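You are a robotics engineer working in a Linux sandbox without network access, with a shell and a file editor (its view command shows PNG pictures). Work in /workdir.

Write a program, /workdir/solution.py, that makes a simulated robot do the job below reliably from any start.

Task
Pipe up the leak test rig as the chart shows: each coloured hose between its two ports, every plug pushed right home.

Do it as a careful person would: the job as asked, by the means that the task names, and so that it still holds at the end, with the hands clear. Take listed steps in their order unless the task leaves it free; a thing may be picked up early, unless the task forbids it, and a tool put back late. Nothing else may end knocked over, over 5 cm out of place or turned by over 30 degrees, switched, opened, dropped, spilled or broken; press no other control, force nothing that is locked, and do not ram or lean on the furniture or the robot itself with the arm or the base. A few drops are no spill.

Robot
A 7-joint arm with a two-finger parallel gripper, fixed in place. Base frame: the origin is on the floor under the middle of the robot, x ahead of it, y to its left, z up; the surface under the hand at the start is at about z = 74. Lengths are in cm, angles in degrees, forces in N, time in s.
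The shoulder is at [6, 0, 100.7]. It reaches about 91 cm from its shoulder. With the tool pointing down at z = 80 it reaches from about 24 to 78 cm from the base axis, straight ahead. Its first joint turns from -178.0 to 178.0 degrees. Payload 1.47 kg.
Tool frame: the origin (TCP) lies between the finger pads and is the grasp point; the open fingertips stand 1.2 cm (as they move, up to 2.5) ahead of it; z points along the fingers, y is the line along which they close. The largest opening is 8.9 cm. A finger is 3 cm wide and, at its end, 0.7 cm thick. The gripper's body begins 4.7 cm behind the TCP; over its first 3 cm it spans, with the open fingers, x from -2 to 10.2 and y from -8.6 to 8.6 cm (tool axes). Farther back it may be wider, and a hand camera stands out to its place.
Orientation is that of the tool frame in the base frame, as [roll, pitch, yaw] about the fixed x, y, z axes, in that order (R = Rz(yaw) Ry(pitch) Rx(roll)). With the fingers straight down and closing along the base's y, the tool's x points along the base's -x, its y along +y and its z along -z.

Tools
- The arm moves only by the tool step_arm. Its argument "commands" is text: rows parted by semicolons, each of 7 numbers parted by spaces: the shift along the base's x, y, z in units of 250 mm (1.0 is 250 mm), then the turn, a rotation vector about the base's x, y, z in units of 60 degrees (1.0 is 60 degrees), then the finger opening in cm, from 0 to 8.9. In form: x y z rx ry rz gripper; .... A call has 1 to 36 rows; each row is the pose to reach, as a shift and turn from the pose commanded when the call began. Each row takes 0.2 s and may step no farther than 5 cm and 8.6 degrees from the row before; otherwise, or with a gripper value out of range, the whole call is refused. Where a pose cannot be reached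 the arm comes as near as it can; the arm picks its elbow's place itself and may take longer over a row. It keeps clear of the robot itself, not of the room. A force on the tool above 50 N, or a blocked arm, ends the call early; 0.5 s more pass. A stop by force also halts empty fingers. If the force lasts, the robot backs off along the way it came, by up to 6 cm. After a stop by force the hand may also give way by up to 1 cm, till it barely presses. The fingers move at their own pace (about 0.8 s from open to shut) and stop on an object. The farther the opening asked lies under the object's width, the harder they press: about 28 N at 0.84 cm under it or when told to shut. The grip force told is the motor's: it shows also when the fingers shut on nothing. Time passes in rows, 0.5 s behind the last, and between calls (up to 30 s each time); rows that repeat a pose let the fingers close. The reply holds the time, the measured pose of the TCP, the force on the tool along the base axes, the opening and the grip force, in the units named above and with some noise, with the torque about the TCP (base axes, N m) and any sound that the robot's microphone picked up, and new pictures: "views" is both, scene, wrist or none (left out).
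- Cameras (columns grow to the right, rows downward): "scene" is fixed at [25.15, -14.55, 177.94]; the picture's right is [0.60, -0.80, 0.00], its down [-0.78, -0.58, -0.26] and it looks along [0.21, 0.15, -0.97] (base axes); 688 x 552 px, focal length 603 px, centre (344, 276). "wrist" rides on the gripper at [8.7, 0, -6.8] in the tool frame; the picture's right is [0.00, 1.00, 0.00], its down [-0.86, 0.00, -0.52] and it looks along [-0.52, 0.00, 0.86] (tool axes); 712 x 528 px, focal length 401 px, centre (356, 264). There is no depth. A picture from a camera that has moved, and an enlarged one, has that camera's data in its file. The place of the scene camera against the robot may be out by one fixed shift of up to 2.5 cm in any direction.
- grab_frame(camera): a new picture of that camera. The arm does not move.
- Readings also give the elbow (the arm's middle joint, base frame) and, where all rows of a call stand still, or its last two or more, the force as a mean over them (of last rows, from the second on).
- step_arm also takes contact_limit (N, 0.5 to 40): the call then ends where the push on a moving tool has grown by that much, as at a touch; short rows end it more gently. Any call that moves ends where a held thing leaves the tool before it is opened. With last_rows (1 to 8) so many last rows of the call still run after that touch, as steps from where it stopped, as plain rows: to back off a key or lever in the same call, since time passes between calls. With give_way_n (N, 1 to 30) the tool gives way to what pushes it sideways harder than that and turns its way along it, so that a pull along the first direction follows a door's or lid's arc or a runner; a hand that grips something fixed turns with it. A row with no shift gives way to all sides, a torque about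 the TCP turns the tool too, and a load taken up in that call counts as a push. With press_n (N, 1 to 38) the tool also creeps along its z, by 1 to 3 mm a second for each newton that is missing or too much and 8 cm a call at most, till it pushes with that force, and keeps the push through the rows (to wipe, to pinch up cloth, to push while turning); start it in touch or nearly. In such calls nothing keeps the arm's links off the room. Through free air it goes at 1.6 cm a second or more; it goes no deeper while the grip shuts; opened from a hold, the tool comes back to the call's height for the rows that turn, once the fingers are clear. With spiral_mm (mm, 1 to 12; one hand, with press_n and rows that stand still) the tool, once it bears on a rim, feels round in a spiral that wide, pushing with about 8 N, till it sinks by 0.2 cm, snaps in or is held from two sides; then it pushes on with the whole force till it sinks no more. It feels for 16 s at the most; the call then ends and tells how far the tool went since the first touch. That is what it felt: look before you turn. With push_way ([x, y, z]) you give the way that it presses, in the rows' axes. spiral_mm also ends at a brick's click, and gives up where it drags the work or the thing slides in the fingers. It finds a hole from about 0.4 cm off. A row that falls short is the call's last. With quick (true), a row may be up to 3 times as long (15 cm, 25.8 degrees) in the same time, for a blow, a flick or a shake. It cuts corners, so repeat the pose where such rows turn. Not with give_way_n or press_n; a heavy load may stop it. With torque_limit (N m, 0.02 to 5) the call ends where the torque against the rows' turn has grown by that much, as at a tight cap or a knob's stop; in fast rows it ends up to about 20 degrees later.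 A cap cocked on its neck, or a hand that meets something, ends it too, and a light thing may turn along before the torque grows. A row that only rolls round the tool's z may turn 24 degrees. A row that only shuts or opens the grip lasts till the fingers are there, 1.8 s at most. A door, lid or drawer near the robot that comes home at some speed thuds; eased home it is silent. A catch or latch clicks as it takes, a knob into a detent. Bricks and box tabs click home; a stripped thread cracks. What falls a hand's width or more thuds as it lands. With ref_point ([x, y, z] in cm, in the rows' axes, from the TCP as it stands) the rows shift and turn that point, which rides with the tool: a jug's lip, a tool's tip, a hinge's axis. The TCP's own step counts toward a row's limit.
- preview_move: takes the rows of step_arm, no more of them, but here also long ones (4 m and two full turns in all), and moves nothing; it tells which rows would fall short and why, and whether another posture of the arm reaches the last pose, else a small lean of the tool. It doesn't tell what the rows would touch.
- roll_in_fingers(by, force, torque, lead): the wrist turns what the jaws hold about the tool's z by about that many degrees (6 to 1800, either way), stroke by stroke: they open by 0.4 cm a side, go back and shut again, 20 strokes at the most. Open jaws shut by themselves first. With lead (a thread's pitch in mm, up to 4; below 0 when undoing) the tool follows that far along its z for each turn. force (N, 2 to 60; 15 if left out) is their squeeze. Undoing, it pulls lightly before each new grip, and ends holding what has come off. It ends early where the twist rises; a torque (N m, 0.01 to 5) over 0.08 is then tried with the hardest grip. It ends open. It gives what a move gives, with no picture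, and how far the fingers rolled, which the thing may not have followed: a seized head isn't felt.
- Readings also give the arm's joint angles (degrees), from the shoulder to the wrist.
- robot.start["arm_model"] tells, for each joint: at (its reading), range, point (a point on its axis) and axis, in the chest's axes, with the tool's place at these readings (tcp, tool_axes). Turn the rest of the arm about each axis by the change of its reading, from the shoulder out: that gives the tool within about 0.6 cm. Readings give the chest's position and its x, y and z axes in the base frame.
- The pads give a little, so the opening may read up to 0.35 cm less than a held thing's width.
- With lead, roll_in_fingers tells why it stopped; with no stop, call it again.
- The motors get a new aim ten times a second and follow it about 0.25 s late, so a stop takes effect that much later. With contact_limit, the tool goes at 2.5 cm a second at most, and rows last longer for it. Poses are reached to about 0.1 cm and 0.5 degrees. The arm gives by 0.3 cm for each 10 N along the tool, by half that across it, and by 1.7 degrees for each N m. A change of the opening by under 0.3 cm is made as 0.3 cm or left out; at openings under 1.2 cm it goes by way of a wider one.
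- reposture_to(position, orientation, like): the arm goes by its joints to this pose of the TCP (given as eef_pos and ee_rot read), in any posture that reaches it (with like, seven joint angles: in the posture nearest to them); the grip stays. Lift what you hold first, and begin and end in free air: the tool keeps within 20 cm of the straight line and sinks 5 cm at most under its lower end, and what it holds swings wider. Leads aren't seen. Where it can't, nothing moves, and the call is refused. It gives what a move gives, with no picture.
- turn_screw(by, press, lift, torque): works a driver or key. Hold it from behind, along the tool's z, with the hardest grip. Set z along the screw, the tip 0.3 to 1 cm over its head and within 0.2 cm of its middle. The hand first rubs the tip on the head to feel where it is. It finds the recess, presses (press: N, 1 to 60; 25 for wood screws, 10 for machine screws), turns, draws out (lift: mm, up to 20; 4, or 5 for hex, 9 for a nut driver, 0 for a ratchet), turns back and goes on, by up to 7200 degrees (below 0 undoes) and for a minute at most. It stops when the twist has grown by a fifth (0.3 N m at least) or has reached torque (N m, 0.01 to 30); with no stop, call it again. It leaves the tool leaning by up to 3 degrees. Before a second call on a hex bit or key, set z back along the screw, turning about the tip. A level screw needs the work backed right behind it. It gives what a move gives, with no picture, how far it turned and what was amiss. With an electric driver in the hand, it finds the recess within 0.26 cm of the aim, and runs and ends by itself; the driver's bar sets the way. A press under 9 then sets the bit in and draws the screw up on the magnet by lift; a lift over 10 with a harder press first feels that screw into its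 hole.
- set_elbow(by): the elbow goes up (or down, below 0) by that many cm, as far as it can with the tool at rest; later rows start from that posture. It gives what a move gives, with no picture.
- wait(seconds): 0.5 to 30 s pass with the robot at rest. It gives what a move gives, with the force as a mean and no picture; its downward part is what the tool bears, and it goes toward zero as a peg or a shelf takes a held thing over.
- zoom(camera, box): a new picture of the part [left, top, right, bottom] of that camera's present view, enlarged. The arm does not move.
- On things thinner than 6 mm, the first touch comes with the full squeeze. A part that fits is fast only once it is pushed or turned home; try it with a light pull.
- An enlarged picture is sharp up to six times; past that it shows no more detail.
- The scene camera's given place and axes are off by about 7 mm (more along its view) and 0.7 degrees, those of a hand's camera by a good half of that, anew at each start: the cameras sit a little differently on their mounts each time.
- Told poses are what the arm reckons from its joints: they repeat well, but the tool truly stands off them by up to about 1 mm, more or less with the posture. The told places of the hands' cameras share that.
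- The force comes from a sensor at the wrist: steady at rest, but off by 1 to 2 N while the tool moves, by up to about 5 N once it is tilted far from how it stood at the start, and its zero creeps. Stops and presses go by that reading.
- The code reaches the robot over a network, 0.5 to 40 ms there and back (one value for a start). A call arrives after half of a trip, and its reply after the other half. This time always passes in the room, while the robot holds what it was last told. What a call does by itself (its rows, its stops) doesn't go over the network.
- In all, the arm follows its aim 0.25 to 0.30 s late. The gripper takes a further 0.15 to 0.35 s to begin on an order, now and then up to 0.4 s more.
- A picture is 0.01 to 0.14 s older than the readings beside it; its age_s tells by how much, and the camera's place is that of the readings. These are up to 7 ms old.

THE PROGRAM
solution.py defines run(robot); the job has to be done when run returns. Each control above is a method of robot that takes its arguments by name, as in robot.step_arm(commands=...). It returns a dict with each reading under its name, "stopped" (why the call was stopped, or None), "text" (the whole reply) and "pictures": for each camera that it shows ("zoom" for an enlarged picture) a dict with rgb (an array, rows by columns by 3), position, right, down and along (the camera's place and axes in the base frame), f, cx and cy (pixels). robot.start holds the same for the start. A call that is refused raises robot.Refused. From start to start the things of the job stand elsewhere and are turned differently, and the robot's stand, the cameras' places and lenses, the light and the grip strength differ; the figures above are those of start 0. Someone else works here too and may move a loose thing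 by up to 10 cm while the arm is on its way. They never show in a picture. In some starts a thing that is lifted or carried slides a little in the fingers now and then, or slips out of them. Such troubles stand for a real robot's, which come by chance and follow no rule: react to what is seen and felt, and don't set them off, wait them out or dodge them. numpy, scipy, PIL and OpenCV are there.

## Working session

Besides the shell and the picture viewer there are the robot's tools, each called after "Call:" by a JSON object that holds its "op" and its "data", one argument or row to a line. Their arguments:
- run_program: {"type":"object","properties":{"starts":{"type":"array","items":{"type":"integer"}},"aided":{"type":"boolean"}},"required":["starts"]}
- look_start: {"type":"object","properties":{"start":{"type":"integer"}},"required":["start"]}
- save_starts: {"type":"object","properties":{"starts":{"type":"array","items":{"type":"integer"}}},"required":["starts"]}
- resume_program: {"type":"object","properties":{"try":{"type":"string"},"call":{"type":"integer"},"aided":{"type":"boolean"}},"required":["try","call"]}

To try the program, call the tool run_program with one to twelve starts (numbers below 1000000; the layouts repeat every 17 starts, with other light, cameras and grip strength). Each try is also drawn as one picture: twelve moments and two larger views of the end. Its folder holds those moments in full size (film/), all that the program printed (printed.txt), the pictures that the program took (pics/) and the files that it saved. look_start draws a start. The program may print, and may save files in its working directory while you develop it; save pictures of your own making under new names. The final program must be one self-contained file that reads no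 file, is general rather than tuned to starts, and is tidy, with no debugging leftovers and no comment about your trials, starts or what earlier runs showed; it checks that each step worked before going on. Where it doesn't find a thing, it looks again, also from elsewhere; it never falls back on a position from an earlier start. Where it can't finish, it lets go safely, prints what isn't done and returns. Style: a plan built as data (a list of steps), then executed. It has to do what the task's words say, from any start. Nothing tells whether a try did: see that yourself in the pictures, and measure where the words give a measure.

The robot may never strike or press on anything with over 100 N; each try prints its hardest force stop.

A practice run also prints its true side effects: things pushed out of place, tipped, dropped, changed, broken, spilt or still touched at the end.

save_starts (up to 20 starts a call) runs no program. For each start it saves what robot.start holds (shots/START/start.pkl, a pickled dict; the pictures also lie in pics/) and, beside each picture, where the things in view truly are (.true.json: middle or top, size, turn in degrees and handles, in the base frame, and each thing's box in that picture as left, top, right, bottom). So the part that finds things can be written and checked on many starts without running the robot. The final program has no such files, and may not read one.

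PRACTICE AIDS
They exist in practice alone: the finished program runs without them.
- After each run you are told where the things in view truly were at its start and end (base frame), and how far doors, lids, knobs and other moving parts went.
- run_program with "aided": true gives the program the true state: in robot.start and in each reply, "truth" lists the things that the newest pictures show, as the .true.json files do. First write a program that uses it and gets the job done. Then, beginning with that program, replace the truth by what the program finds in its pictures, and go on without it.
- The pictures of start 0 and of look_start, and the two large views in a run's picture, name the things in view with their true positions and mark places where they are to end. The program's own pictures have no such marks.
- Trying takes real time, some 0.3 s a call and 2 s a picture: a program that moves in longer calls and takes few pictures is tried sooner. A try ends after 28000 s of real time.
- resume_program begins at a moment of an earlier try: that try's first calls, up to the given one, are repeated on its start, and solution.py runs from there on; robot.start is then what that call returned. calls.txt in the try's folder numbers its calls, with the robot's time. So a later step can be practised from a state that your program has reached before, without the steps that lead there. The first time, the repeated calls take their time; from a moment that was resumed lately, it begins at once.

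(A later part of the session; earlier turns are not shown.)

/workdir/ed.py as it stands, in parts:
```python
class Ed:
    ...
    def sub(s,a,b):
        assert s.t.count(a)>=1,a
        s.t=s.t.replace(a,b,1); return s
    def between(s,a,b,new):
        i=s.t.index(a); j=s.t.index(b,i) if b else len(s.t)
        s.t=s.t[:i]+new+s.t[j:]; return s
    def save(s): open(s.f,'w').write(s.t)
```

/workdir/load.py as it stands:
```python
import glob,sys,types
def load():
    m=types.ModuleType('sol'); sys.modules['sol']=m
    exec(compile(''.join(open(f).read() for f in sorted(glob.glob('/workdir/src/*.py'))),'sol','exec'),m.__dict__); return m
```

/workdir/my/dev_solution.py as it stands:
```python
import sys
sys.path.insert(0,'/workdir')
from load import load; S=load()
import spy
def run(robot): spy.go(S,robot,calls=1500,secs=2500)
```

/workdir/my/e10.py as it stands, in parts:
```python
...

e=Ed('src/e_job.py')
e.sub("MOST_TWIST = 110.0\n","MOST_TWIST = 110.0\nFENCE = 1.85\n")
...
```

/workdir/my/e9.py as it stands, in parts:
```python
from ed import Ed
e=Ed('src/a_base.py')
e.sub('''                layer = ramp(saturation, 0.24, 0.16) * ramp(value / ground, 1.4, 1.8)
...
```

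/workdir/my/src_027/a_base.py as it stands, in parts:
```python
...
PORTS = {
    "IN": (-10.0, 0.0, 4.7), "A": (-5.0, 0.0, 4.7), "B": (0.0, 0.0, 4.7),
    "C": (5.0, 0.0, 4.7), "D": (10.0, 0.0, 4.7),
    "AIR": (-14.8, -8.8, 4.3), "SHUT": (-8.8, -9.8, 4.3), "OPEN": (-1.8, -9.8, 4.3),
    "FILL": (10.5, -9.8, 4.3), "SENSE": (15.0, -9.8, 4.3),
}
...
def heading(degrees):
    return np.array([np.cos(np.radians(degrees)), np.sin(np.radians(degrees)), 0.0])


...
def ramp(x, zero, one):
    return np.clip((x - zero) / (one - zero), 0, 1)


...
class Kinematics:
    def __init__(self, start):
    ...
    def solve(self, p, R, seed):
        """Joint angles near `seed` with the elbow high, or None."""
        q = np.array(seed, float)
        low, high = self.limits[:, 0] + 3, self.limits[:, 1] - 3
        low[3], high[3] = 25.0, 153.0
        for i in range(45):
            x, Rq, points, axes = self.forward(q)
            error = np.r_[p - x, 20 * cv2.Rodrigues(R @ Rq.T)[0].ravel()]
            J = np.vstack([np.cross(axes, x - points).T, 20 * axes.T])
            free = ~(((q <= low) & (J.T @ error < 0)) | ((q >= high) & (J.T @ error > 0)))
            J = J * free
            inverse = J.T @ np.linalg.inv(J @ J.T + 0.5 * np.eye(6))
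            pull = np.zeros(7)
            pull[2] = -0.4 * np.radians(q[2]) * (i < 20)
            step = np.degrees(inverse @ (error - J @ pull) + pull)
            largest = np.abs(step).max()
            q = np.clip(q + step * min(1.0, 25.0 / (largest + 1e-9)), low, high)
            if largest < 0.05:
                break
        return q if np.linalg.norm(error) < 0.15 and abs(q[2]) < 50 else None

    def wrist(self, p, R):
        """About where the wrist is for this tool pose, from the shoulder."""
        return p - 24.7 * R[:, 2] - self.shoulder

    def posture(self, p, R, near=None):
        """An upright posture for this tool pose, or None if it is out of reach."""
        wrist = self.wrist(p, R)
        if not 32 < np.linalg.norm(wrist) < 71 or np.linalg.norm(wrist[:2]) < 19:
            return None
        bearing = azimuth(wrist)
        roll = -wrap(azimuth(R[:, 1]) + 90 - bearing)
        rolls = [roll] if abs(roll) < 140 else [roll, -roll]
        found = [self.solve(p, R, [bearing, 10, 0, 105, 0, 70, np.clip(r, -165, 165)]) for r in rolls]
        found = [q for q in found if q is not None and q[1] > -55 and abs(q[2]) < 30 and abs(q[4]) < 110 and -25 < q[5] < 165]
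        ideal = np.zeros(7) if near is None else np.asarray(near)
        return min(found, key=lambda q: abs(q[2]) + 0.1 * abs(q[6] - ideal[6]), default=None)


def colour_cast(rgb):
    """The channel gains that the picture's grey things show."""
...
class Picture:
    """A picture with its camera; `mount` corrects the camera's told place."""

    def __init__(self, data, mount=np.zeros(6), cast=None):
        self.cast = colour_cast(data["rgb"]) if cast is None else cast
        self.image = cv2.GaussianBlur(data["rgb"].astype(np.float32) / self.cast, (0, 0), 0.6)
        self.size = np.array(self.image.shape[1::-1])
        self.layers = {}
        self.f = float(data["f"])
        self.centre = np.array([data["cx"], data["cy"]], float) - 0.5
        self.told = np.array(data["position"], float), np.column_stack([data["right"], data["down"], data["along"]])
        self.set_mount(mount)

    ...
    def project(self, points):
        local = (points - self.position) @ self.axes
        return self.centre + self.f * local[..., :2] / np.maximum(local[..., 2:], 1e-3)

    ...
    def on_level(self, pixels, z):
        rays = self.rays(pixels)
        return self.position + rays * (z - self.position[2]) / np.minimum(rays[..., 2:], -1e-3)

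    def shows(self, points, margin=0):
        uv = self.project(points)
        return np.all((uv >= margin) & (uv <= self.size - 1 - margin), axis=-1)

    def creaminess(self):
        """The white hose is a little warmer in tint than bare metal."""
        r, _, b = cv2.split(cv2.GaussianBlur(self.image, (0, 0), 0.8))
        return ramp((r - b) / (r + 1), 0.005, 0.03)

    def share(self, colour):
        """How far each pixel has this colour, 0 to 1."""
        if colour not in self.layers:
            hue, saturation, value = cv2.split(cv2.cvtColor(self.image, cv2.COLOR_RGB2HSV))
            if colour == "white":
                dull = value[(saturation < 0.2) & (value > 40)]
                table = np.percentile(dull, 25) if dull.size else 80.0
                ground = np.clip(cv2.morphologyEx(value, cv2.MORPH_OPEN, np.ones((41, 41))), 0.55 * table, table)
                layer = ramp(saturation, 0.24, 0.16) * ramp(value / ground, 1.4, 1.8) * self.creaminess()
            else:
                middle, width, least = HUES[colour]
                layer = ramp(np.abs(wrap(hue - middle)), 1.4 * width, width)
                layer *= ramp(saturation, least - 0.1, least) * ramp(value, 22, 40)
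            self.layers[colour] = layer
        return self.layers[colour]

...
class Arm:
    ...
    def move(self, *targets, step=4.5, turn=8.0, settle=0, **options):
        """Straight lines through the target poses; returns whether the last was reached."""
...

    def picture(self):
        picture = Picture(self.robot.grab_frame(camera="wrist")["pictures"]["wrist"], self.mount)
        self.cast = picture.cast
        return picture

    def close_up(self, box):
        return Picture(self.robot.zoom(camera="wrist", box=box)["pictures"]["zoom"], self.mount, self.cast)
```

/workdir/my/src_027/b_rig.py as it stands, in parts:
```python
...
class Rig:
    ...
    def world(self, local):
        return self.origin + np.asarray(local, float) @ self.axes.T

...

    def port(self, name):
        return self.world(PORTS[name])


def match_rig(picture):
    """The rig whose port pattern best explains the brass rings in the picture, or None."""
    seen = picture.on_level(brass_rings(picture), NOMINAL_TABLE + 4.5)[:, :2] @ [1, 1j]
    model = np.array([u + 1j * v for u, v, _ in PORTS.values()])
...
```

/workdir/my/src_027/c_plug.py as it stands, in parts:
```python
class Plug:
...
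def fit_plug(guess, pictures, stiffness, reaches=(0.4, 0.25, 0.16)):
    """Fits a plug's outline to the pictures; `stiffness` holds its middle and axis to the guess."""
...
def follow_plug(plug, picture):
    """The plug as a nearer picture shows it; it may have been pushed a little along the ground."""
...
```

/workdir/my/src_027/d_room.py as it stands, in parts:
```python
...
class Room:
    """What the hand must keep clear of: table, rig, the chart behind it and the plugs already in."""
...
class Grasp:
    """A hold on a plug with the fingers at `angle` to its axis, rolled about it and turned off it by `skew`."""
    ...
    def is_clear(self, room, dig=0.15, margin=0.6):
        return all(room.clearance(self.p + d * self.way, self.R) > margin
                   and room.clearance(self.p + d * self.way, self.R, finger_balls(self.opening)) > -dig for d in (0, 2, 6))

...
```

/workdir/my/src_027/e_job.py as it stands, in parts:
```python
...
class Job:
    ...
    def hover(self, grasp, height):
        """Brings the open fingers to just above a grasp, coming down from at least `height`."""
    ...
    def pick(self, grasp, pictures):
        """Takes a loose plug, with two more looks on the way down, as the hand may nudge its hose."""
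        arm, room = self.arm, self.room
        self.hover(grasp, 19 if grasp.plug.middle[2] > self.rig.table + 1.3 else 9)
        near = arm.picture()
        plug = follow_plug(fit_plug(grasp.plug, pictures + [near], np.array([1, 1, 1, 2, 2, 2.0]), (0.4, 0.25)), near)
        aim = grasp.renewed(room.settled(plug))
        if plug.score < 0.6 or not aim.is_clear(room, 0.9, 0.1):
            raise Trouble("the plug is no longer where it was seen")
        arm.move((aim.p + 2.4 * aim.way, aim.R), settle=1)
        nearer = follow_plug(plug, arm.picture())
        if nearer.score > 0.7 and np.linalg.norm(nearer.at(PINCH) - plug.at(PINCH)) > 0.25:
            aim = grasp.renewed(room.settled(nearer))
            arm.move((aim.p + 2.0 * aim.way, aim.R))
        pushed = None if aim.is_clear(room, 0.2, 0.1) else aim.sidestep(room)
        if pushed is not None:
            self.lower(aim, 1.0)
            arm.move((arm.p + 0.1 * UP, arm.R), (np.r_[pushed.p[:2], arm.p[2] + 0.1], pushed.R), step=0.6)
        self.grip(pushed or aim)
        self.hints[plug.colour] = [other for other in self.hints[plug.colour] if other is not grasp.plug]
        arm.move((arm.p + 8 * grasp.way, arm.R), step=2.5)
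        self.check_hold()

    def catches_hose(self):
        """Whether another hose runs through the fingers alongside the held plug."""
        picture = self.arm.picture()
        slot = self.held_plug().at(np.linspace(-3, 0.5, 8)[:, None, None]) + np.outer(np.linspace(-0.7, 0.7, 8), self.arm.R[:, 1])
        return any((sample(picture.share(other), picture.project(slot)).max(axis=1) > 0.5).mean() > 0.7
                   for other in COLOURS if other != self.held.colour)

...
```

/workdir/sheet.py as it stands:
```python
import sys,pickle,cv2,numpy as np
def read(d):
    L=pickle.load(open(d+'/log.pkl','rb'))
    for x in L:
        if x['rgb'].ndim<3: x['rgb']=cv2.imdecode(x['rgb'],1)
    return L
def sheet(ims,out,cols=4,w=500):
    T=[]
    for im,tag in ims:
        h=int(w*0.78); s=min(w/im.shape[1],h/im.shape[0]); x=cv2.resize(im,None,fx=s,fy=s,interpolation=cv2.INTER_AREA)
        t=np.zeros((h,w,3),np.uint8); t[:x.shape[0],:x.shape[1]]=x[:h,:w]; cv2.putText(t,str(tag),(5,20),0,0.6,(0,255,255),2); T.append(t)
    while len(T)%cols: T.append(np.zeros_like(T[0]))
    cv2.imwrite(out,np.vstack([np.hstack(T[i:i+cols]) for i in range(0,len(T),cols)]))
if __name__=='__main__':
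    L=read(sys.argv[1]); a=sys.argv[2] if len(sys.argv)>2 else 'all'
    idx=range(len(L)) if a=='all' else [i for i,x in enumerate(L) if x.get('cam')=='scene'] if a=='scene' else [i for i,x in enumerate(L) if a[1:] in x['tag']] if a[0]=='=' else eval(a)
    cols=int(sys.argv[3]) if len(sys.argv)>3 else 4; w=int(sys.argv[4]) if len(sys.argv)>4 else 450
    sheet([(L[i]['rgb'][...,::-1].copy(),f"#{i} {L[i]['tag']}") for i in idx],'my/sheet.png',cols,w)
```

```bash
cd /workdir; cat > solution.py <<'E'
import sys,pickle,numpy as np,itertools
sys.path.insert(0,'/workdir')
import glob,types
src=''.join(open(f).read() for f in sorted(glob.glob('/workdir/src/*.py'))).replace('25.0, 153.0','25.0, 168.0').replace('32 < np.linalg.norm(wrist) < 71 or np.linalg.norm(wrist[:2]) < 19','21 < np.linalg.norm(wrist) < 71 or np.linalg.norm(wrist[:2]) < 17')
S=types.ModuleType('sol'); exec(compile(src,'sol','exec'),S.__dict__)
def run(robot):
    job=S.Job(robot); arm=job.arm
    o,r,m=pickle.load(open('/workdir/runs/027_start6/rig.pkl','rb')); rig=job.rig=S.Rig(o,r); job.room=S.Room(rig)
    tests=[((-1.8,-17.5),5,36,0),((0.3,-17.5),11,36,0),((0.3,-17.5),11,90,0),((14,-17.5),22,36,0),((14,-17.5),22,36,-20),((-1.7,-17.5),-30,36,20),((-8,-17.5),-176,36,0),((-14,-17.5),180,36,0),((5,-20),0,36,0),((-5,-20),180,36,0),
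           ((-7,-20),0,90,0),((-7,-20),180,90,0),((-10,-27),90,120,0),((-10,-27),-90,60,0),((-10,-25),-90,75,0),((-10,-25),90,105,0)]
    for spot,az,angle,roll in tests:
        g=S.Grasp(S.Plug('red',rig.world((*spot,2.0)),S.heading(r+az)),angle,roll)
        q=job.kin.posture(g.p,g.R); d=np.linalg.norm(job.kin.wrist(g.p,g.R))
        print(spot,az,angle,roll,'d%.1f'%d,None if q is None else q.round().astype(int).tolist(),end=' ')
        if q is None or not g.is_clear(job.room): print('skip'); continue
        try:
            job.hover(g,9); e1=np.linalg.norm(arm.p-g.p-6*g.way)
            arm.move((g.p,g.R),step=1.5,settle=1); e2=np.linalg.norm(arm.p-g.p); q2=arm.q.round().astype(int).tolist(); t=arm.reading['text']
            arm.move((g.p+8*g.way,g.R),step=2.5); e3=np.linalg.norm(arm.p-g.p-8*g.way)
            print('e %.2f %.2f %.2f'%(e1,e2,e3),q2,arm.reading['stopped'] or '',t[-150:] if e2>.3 else '')
        except S.Trouble as t: print(t)
E
```

```text
(no output)
```

Call:
{"op": "run_program", "data": {
  "starts": [6],
  "aided": true
}}

```text
start 6: the program ran to its end; ended at 82 s after 50 calls; force stops 0; side effects: none; picture: runs/028_start6/film.png
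truly, at the start (base frame, cm): blue air hose middle [40.9, 14.4, 74.3]; blue hose plug middle [30.2, 15.9, 74.7], turned -87.0 degrees; blue hose plug middle [30.4, 11.7, 74.7], turned -87.0 degrees; red air hose middle [39.0, -30.6, 74.3]; red hose plug middle [28.9, -26.9, 74.7], turned -98.0 degrees; red hose plug middle [28.2, -31.1, 74.7], turned -98.0 degrees; yellow air hose middle [37.8, 22.4, 74.3]; yellow hose plug middle [27.3, 25.0, 74.7], turned -92.0 degrees; yellow hose plug middle [27.2, 20.8, 74.7], turned -92.0 degrees; green air hose middle [50.3, 27.3, 74.3]; green hose plug middle [39.9, 30.2, 74.7], turned -95.0 degrees; green hose plug middle [39.6, 26.0, 74.7], turned -95.0 degrees; white air hose middle [47.1, -39.5, 74.3]; white hose plug middle [37.3, -43.9, 74.7], turned -54.0 degrees; white hose plug middle [39.8, -47.3, 74.7], turned -54.0 degrees; hose chart middle [70.9, -5.8, 87.3], turned -80.0 degrees
truly, at the end (base frame, cm): blue air hose middle [40.9, 14.4, 74.3]; blue hose plug middle [30.2, 15.9, 74.7], turned -87.0 degrees; blue hose plug middle [30.4, 11.7, 74.7], turned -87.0 degrees; red air hose middle [39.0, -30.6, 74.3]; red hose plug middle [28.9, -26.9, 74.7], turned -98.0 degrees; red hose plug middle [28.2, -31.1, 74.7], turned -98.0 degrees; yellow air hose middle [37.8, 22.4, 74.3]; yellow hose plug middle [27.3, 25.0, 74.7], turned -92.0 degrees; yellow hose plug middle [27.2, 20.8, 74.7], turned -92.0 degrees; green air hose middle [50.3, 27.3, 74.3]; green hose plug middle [39.9, 30.2, 74.7], turned -95.0 degrees; green hose plug middle [39.6, 26.0, 74.7], turned -95.0 degrees; white air hose middle [47.1, -39.5, 74.3]; white hose plug middle [37.3, -43.9, 74.7], turned -54.0 degrees; white hose plug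 middle [39.8, -47.3, 74.7], turned -54.0 degrees
(-1.8, -17.5) 5 36 0 d31.1 [28, 8, 0, 156, -58, 61, 163] e 0.08 0.07 0.08 [29, 8, -1, 156, -58, 61, 163]  
(0.3, -17.5) 11 36 0 d28.0 [24, 4, 0, 161, -68, 58, 163] e 0.06 0.06 0.08 [26, 4, -1, 161, -67, 58, 163]  
(0.3, -17.5) 11 90 0 d27.9 [-15, -12, 0, 168, 0, 24, 64] e 0.06 0.09 0.04 [-16, -12, 1, 168, 0, 24, 63]  
(14, -17.5) 22 36 0 d20.4 None skip
(14, -17.5) 22 36 -20 d25.6 [-8, 5, 0, 163, -97, 54, 141] e 0.03 0.03 0.06 [-6, 5, -1, 163, -97, 54, 141]  
(-1.7, -17.5) -30 36 20 d38.1 [23, 17, 0, 143, -43, 70, -172] e 0.07 0.03 0.07 [-87, -41, 116, 146, -6, 55, 158]  
(-8, -17.5) -176 36 0 d36.5 [-34, 14, 0, 146, 44, 67, -163] e 0.05 0.04 0.09 [-37, 14, 3, 146, 43, 67, -162]  
(-14, -17.5) 180 36 0 d32.1 [-24, 9, 0, 154, 56, 62, -163] e 0.08 0.09 0.09 [-27, 9, 2, 154, 56, 62, -162]  
(5, -20) 0 36 0 d27.6 [14, 3, 0, 162, -67, 59, 164] e 0.03 0.03 0.07 [12, 3, 2, 162, -67, 58, 164]  
(-5, -20) 180 36 0 d35.5 [-42, 13, 0, 148, 41, 68, -165] e 0.09 0.06 0.06 [-42, 13, 0, 148, 41, 68, -165]  
(-7, -20) 0 90 0 d24.5 None skip
(-7, -20) 180 90 0 d24.5 None skip
(-10, -27) 90 120 0 d31.0 [5, -6, 0, 159, 3, 57, 3] e 0.11 0.06 0.07 [5, -6, 0, 160, 3, 56, 3]  
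(-10, -27) -90 60 0 d31.6 None skip
(-10, -25) -90 75 0 d26.9 None skip
(-10, -25) 90 105 0 d26.3 None skip
```

```bash
cd /workdir; cp my/dev_solution.py solution.py; python - <<'E'
import sheet
L=sheet.read('runs/027_start1'); print([(i,l['tag']) for i,l in enumerate(L) if 140<i<166])
L=sheet.read('runs/027_start0'); print([(i,l['tag']) for i,l in enumerate(L) if 'haul' in l['tag'] or 'FAIL' in l['tag']])
E
```

```text
[(141, '702 locate'), (142, '704 locate'), (143, '706 locate'), (144, '708 locate'), (145, '710 locate'), (146, '712 locate'), (147, '716 locate'), (148, '718 locate'), (149, '722 locate'), (150, '725 locate'), (151, '727 locate'), (152, '730 locate'), (153, '732 locate'), (154, '735 locate'), (155, '739 pick'), (156, '740 FAIL pick'), (157, '746 locate'), (158, '748 locate'), (159, '750 locate'), (160, '753 locate'), (161, '755 locate'), (162, '757 locate'), (163, '759 locate'), (164, '762 locate'), (165, '767 pick')]
[(32, '161 /haul_in'), (37, '178 FAIL pick'), (50, '245 FAIL pick')]
```

```bash
cd /workdir; python sheet.py runs/027_start1 '[149,150,153,154,155,156,163,165]' 4 450; cp my/sheet.png my/a.png; python sheet.py runs/027_start0 '[32,35,36,37]' 4 450; python -c "
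import cv2,numpy as np
cv2.imwrite('my/sheet.png',np.vstack([cv2.imread('my/a.png'),cv2.imread('my/sheet.png')]))"
```

```text
(no output)
```

View /workdir/my/sheet.png

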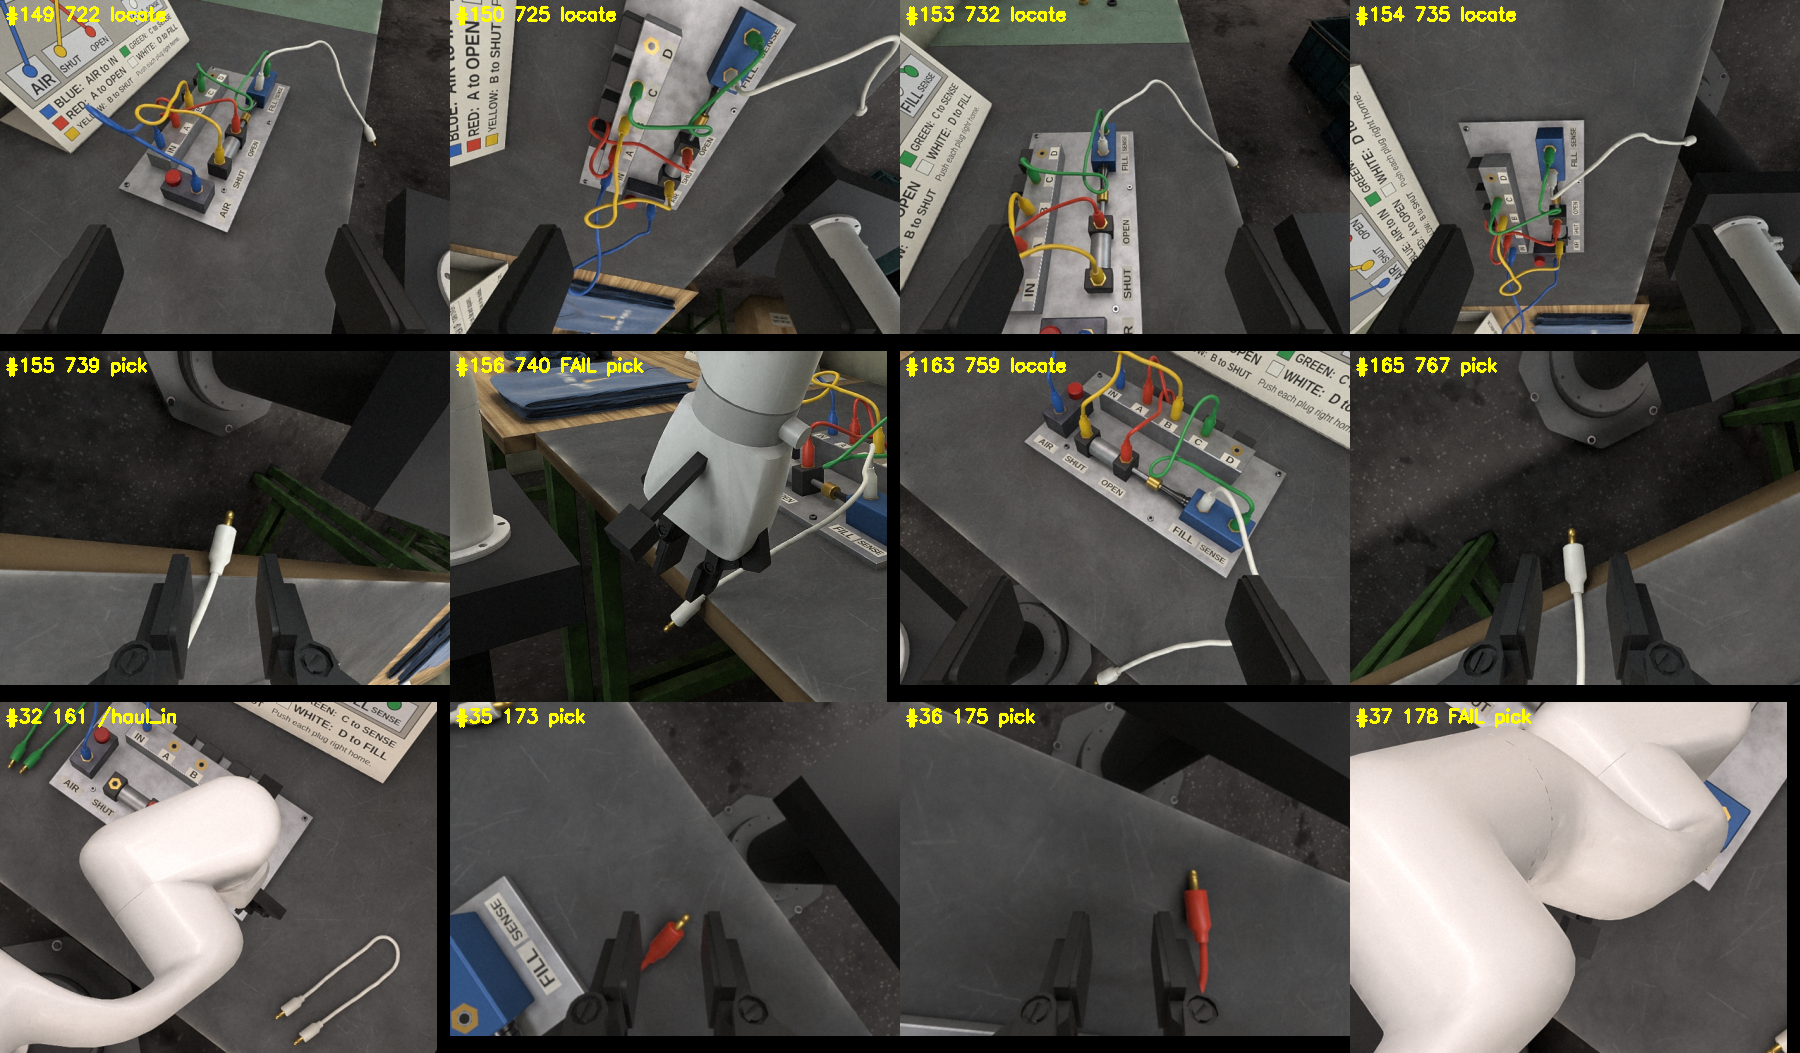

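```bash
cd /workdir; cat t29.py | head -50; python - <<'E'
import sheet,numpy as np
from load import load; S=load()
for r in ('027_start1','027_start0','027_start8','027_start6'):
    L=sheet.read('runs/'+r); W=[(i,l) for i,l in enumerate(L) if l['cam']=='wrist' and l['key']=='wrist']
    c=np.array([S.colour_cast(l['rgb']) for i,l in W]); rb=c[:,0]/c[:,2]
    print(r,'survey',[round(x,3) for x,(i,l) in zip(rb,W) if 'survey' in l['tag']],'all',np.percentile(rb,[0,10,50,90,100]).round(3),[round(x,3) for x,(i,l) in zip(rb,W) if i in (155,165)])
E
```

```text
import pickle,cv2,numpy as np,sys
from load import load; S=load()
from multiprocessing import Pool
D=pickle.load(open('my/white.pkl','rb')); cv2.setNumThreads(1)
def one(x):
    rig=S.Rig(*x['rig'][:2]); room=S.Room(rig); room.filled=x['filled']
    P=[S.Picture({**d,'rgb':cv2.imdecode(d['rgb'],1)},x['rig'][2]) for d in x['pics']]
    f=S.find_plugs(P,'white',room); out=[]
    for t in x['loose']:
        c=np.array(t['centre']); u,v,w=rig.local(c)
        if not all(p.shows(c,10) for p in P): continue
        b=min(f,key=lambda p:np.linalg.norm(p.middle-c),default=None); e=np.linalg.norm(b.middle-c) if b else 9
        out.append((abs(u)<20 and v>-17.5,e,b.score if e<1.2 else 0,abs(np.degrees(np.arccos(abs(b.axis[2])))-min(t['tilt'],180-t['tilt'])) if e<1.2 else np.nan))
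    false=[round(float(p.score),2) for p in f if all(np.linalg.norm(p.middle-t['centre'])>1.5 for t in x['any'])]
    return out,false
with Pool() as pool: R=pool.map(one,D)
A=np.array([o for r in R for o in r[0]],float)
for k in(0,1):
    a=A[A[:,0]==k]; ok=a[:,2]>.72
    print('plate' if k else 'table',len(a),'found',ok.sum(),'weak',((a[:,2]>0)&~ok).sum(),'score',np.percentile(a[ok,2],[10,50]).round(2),'err',np.percentile(a[ok,1],[50,90,100]).round(2),'tilt',np.percentile(a[ok,3],[50,90]).round(1))
print('false',sorted([f for r in R for f in r[1]],reverse=True)[:20])
027_start1 survey [np.float32(1.04), np.float32(1.042), np.float32(1.046), np.float32(1.038), np.float32(1.041), np.float32(1.041)] all [1.021 1.03  1.04  1.047 1.056] [np.float32(1.032), np.float32(1.053)]
027_start0 survey [np.float32(1.024), np.float32(1.011), np.float32(1.005), np.float32(1.009), np.float32(1.005), np.float32(1.01), np.float32(1.012)] all [1.005 1.005 1.016 1.024 1.033] []
027_start8 survey [np.float32(0.975), np.float32(0.977), np.float32(0.975), np.float32(0.972), np.float32(0.97), np.float32(0.977), np.float32(0.979)] all [0.961 0.97  0.977 0.984 0.993] [np.float32(0.993)]
027_start6 survey [np.float32(1.0), np.float32(0.989), np.float32(1.0), np.float32(1.0), np.float32(1.0), np.float32(0.99)] all [0.988 0.996 1.    1.012 1.07 ] [np.float32(0.995), np.float32(1.0)]
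```

```bash
cd /workdir; python - <<'E'
import sheet,numpy as np,pickle,cv2
from load import load; S=load()
r='runs/027_start1'; L=sheet.read(r); o,ri,m=pickle.load(open(r+'/rig.pkl','rb'))
ims=[]
for i in (155,165):
    P=S.Picture(L[i],m); hsv=cv2.cvtColor(P.image,cv2.COLOR_RGB2HSV)
    t=[t for t in L[i]['truth'] if t['name']=='white hose plug']; 
    for x in t: 
        uv=P.project(np.array(x['centre'])).astype(int)
        if P.shows(np.array(x['centre'])): print(uv,P.image[uv[1],uv[0]],hsv[uv[1],uv[0]],P.creaminess()[uv[1],uv[0]],P.share('white')[uv[1],uv[0]],x['centre'],x['tilt'])
    ims+=[(cv2.cvtColor((l*255).astype(np.uint8),cv2.COLOR_GRAY2BGR),i) for l in (P.share('white'),P.share('brass'))]
sheet.sheet(ims,'my/sheet.png',4,450)
E
grep -n "pic#155" -B8 -A3 runs/027_start1/trace.txt | cut -c1-200
```

```text
[353 299] [225.99124 228.0585  226.14342] [1.2441674e+02 9.0646073e-03 2.2805850e+02] 0.0 0.0 [22.2, -24.5, 72.4] 47
[357 328] [192.11375 197.70964 195.57391] [1.5710039e+02 2.8303558e-02 1.9770964e+02] 0.0 0.0 [22.2, -24.5, 72.4] 47
1043-   733 repost 1  960.7 [44.65, -15.3, 107.46] [165, -22, -93] F [0.2, 0.5, -0.1] M [-0.07, 0.02, 0.03] op 8.88 q [-8, -3, 0, 104, -22, 93, 89]  
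1044-   734 repost 1  962.6 [41.76, -39.92, 104.0] [180, 8, -91] F [-0.1, 0.9, 0.3] M [-0.12, -0.02, 0.0] op 8.88 q [-49, 17, -2, 82, 6, 87, 40]  
1045-   735 pic#154 grab_frame wrist
1046-< locate white [12.2 -33.6 -1.7] az-104 dip46 s0.71 err[-0.37 -0.08 -0.03] yaw12 tilt44/47
1047-> pick angle36 roll-45 skew6 op3.0 sh0.0 cost3.2 [12.2 -33.6 -1.7]
1048-   736 repost 1  965.7 [20.61, -30.89, 83.47] [156, 3, -156] F [0.0, 0.4, 0.7] M [-0.08, -0.02, 0.01] op 8.88 q [-64, 7, -2, 131, 3, 67, 87]  
1049-   737 step_a 1  967.2 [20.63, -30.93, 83.49] [156, 3, -156] F [-0.1, 0.6, 0.4] M [-0.08, -0.02, 0.02] op 2.96 q [-64, 7, -2, 131, 3, 67, 87]  
1050-   738 step_a 2  968.2 [21.19, -28.88, 80.09] [155, 3, -155] F [0.0, 0.9, 0.3] M [-0.12, -0.01, 0.03] op 2.96 q [-63, 9, -1, 135, 4, 61, 88]  
1051:   739 pic#155 grab_frame wrist
1052-  f0.0/0.33
1053-! pick the plug is no longer where it was seen
1054-   740 pic#156 zoom scene
```

View /workdir/my/sheet.png

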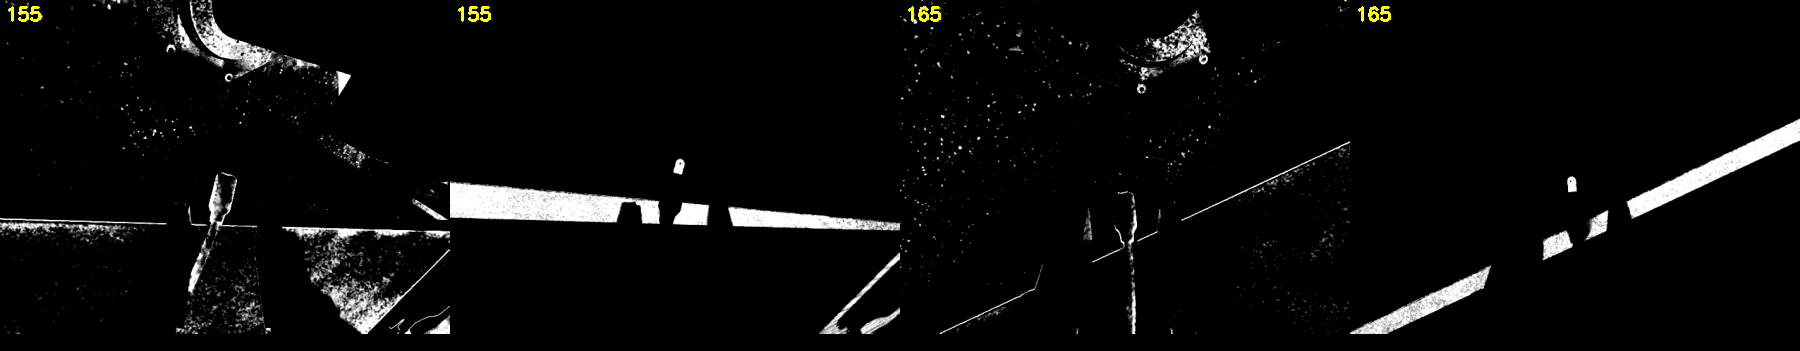

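```bash
cd /workdir; cat > t34.py <<'E'
"""white plugs in the near pictures"""
import pickle,cv2,numpy as np,sys,glob,os,sheet
from load import load; S=load()
if not os.path.exists('my/whitenear.pkl'):
    D=[]
    for r in sorted(glob.glob('runs/02[3-7]_*')):
        o,ri,m=pickle.load(open(r+'/rig.pkl','rb'))
        for i,l in enumerate(pickle.load(open(r+'/log.pkl','rb'))):
            if l['cam']=='wrist' and l['tag'].endswith(' pick'):
                for t in l['truth'] or []:
                    if t['name']=='white hose plug' and np.linalg.norm(np.array(t['centre'])-l['eef'])<9.5 and not 79<t['centre'][2]<79.8: D.append((r,i,l,m,t))
    pickle.dump(D,open('my/whitenear.pkl','wb'))
out=[]
for r,i,l,m,t in pickle.load(open('my/whitenear.pkl','rb')):
    P=S.Picture({**l,'rgb':cv2.imdecode(l['rgb'],1)},m); a=np.radians(t['tilt'])
    s=max(S.fit_plug(S.Plug('white',t['centre'],S.heading(t['yaw']-90+k)*np.sin(a)-S.UP*abs(np.cos(a))),[P],np.array([3,3,60,3,3,100.]),(.3,.16)).score for k in (0,180))
    out.append((round(s,2),r[5:],i))
print(len(out),np.percentile([o[0] for o in out],[5,10,25,50]).round(2),sorted(out)[:12])
E
python t34.py; python t29.py
cat > my/e11.py <<'E'
from ed import Ed
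e=Ed('src/a_base.py')
e.sub('''    def creaminess(self):
        """The white hose is a little warmer in tint than bare metal."""
        r, _, b = cv2.split(cv2.GaussianBlur(self.image, (0, 0), 0.8))
        return ramp((r - b) / (r + 1), 0.005, 0.03)
''','''    def creaminess(self):
        """What tells the white hose from bare metal: it is warmer in tint, or far brighter than its ground."""
        r, _, b = cv2.split(cv2.GaussianBlur(self.image, (0, 0), 0.8))
        ground = cv2.dilate(cv2.morphologyEx(r, cv2.MORPH_OPEN, np.ones((45, 45))), np.ones((15, 15)))
        return np.maximum(ramp((r - b) / (r + 1), 0.005, 0.03), ramp(r / (ground + 1), 1.7, 2.1))
''')
e.save()
E
PYTHONPATH=. python my/e11.py; python t34.py; python t29.py
```

```text
table 49 found 40 weak 2 score [0.9  0.99] err [0.17 0.3  0.96] tilt [1.  4.3]
plate 32 found 21 weak 1 score [0.78 0.87] err [0.19 0.27 0.89] tilt [1.1 5.2]
false [0.68, 0.67, 0.66, 0.66, 0.65, 0.65, 0.65, 0.65, 0.64, 0.64, 0.63, 0.63, 0.62, 0.62, 0.62]
table 49 found 40 weak 2 score [0.9  0.98] err [0.17 0.29 0.96] tilt [1.  4.3]
plate 32 found 16 weak 1 score [0.74 0.81] err [0.2  0.29 0.34] tilt [1.1 4. ]
false [0.7, 0.68, 0.68, 0.64]Traceback (most recent call last):
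  File "/workdir/t34.py", line 7, in <module>
    o,ri,m=pickle.load(open(r+'/rig.pkl','rb'))
                       ~~~~^^^^^^^^^^^^^^^^^^^
FileNotFoundError: [Errno 2] No such file or directory: 'runs/023_start5/rig.pkl'
Traceback (most recent call last):
  File "/workdir/t34.py", line 7, in <module>
    o,ri,m=pickle.load(open(r+'/rig.pkl','rb'))
                       ~~~~^^^^^^^^^^^^^^^^^^^
FileNotFoundError: [Errno 2] No such file or directory: 'runs/023_start5/rig.pkl'
```

```bash
cd /workdir; cat > my/e12.py <<'E'
from ed import Ed
e=Ed('src/a_base.py')
e.between('    def creaminess(self):','    def share(self, colour):','''    def creaminess(self):
        """On the rig's light plate only its warmer tint tells the white hose from bare metal; elsewhere this is 1."""
        r, _, b = cv2.split(cv2.GaussianBlur(self.image, (0, 0), 0.8))
        pixels = np.dstack(np.meshgrid(*map(np.arange, self.size)))
        on_plate = self.rig is not None and self.rig.is_over_plate(self.on_level(pixels, self.rig.table + 0.5))
        return np.where(on_plate, ramp((r - b) / (r + 1), 0.005, 0.03), np.float32(1))

''')
e.sub('''    def __init__(self, data, mount=np.zeros(6), cast=None):
''','''    def __init__(self, data, mount=np.zeros(6), rig=None, cast=None):
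        self.rig = rig
''')
e.sub('''    def picture(self):
        picture = Picture(self.robot.grab_frame(camera="wrist")["pictures"]["wrist"], self.mount)
''','''    def picture(self, rig=None):
        picture = Picture(self.robot.grab_frame(camera="wrist")["pictures"]["wrist"], self.mount, rig)
''')
e.sub('["zoom"], self.mount, self.cast)','["zoom"], self.mount, cast=self.cast)')
e.sub('low[3], high[3] = 25.0, 153.0','low[3], high[3] = 25.0, 166.0')
e.sub('if not 32 < np.linalg.norm(wrist) < 71 or np.linalg.norm(wrist[:2]) < 19:','if not 24 < np.linalg.norm(wrist) < 71 or np.linalg.norm(wrist[:2]) < 19:')
e.save()
e=Ed('src/b_rig.py')
e.sub('''    def port(self, name):
        return self.world(PORTS[name])
''','''    def port(self, name):
        return self.world(PORTS[name])

    def is_over_plate(self, points):
        local = self.local(points)
        return (np.abs(local[..., 0]) < 19) & (-16 < local[..., 1]) & (local[..., 1] < 8)
''')
e.save()
s=open('src/e_job.py').read()
s=s.replace('''            return None
        return self.arm.picture()''','''            return None
        return self.arm.picture(self.rig)''').replace('near = arm.picture()','near = arm.picture(self.rig)').replace('follow_plug(plug, arm.picture())','follow_plug(plug, arm.picture(self.rig))').replace('''        picture = self.arm.picture()
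        slot''','''        picture = self.arm.picture(self.rig)
        slot''')
open('src/e_job.py','w').write(s)
E
PYTHONPATH=. python my/e12.py; grep -n "\.picture(" src/*.py; sed -i "s/x\['rig'\]\[2\]) for d/x['rig'][2],rig) for d/" t29.py; sed -i "s/02\[3-7\]/02[4-7]/; s/D.append((r,i,l,m,t))/D.append((r,i,l,(m,o,ri),t))/; s/l\['rgb'\],1)},m)/l['rgb'],1)},m[0],S.Rig(*m[1:]))/" t34.py; python t34.py; python t29.py
```

```text
src/e_job.py:69:        return self.arm.picture(self.rig)
src/e_job.py:105:                    rig = match_rig(self.arm.picture())
src/e_job.py:194:        near = arm.picture(self.rig)
src/e_job.py:200:        nearer = follow_plug(plug, arm.picture(self.rig))
src/e_job.py:215:        picture = self.arm.picture(self.rig)
165 [0.17 0.28 0.61 0.97] [(-0.05, '025_start3', 83), (0.0, '025_start4', 45), (0.0, '025_start8', 43), (0.0, '026_start8', 47), (0.0, '027_start8', 41), (0.02, '024_start7', 31), (0.09, '025_start4', 103), (0.12, '025_start8', 137), (0.15, '026_start15', 35), (0.25, '026_start0', 154), (0.26, '025_start8', 44), (0.26, '026_start8', 48)]
table 49 found 41 weak 1 score [0.87 0.97] err [0.17 0.3  0.86] tilt [1.  4.7]
plate 32 found 21 weak 3 score [0.79 0.87] err [0.18 0.27 0.89] tilt [1.6 5.7]
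false [0.67, 0.66, 0.66, 0.66, 0.65, 0.65, 0.65, 0.65, 0.65, 0.64, 0.63, 0.63, 0.62, 0.62, 0.62]
```

```bash
cd /workdir; cat >> t34.py <<'E'
best={}
for s,r,i in out: best[r,i]=max(s,best.get((r,i),-1))
print(sorted((float(s),k) for k,s in best.items())[:14],[float(best['027_start1',i]) for i in (155,165)])
E
python t34.py | tail -1; grep -h -A3 '^> pick' runs/027_start8/trace.txt | grep -c .; cat ed.py
```

```text
[(0.0, ('025_start4', 45)), (0.02, ('024_start7', 31)), (0.12, ('025_start8', 137)), (0.28, ('025_start15', 34)), (0.28, ('026_start15', 35)), (0.29, ('025_start8', 81)), (0.34, ('025_start3', 97)), (0.35, ('024_start22', 89)), (0.36, ('025_start16', 103)), (0.37, ('026_start15', 34)), (0.37, ('027_start0', 102)), (0.39, ('026_start15', 99)), (0.4, ('025_start16', 104)), (0.4, ('025_start3', 98))] [0.86, 0.91]
104
class Ed:
    def __init__(s,f): s.f='/workdir/'+f; s.t=open(s.f).read()
    def sub(s,a,b):
        assert s.t.count(a)>=1,a
        s.t=s.t.replace(a,b,1); return s
    def between(s,a,b,new):
        i=s.t.index(a); j=s.t.index(b,i) if b else len(s.t)
        s.t=s.t[:i]+new+s.t[j:]; return s
    def save(s): open(s.f,'w').write(s.t)
```

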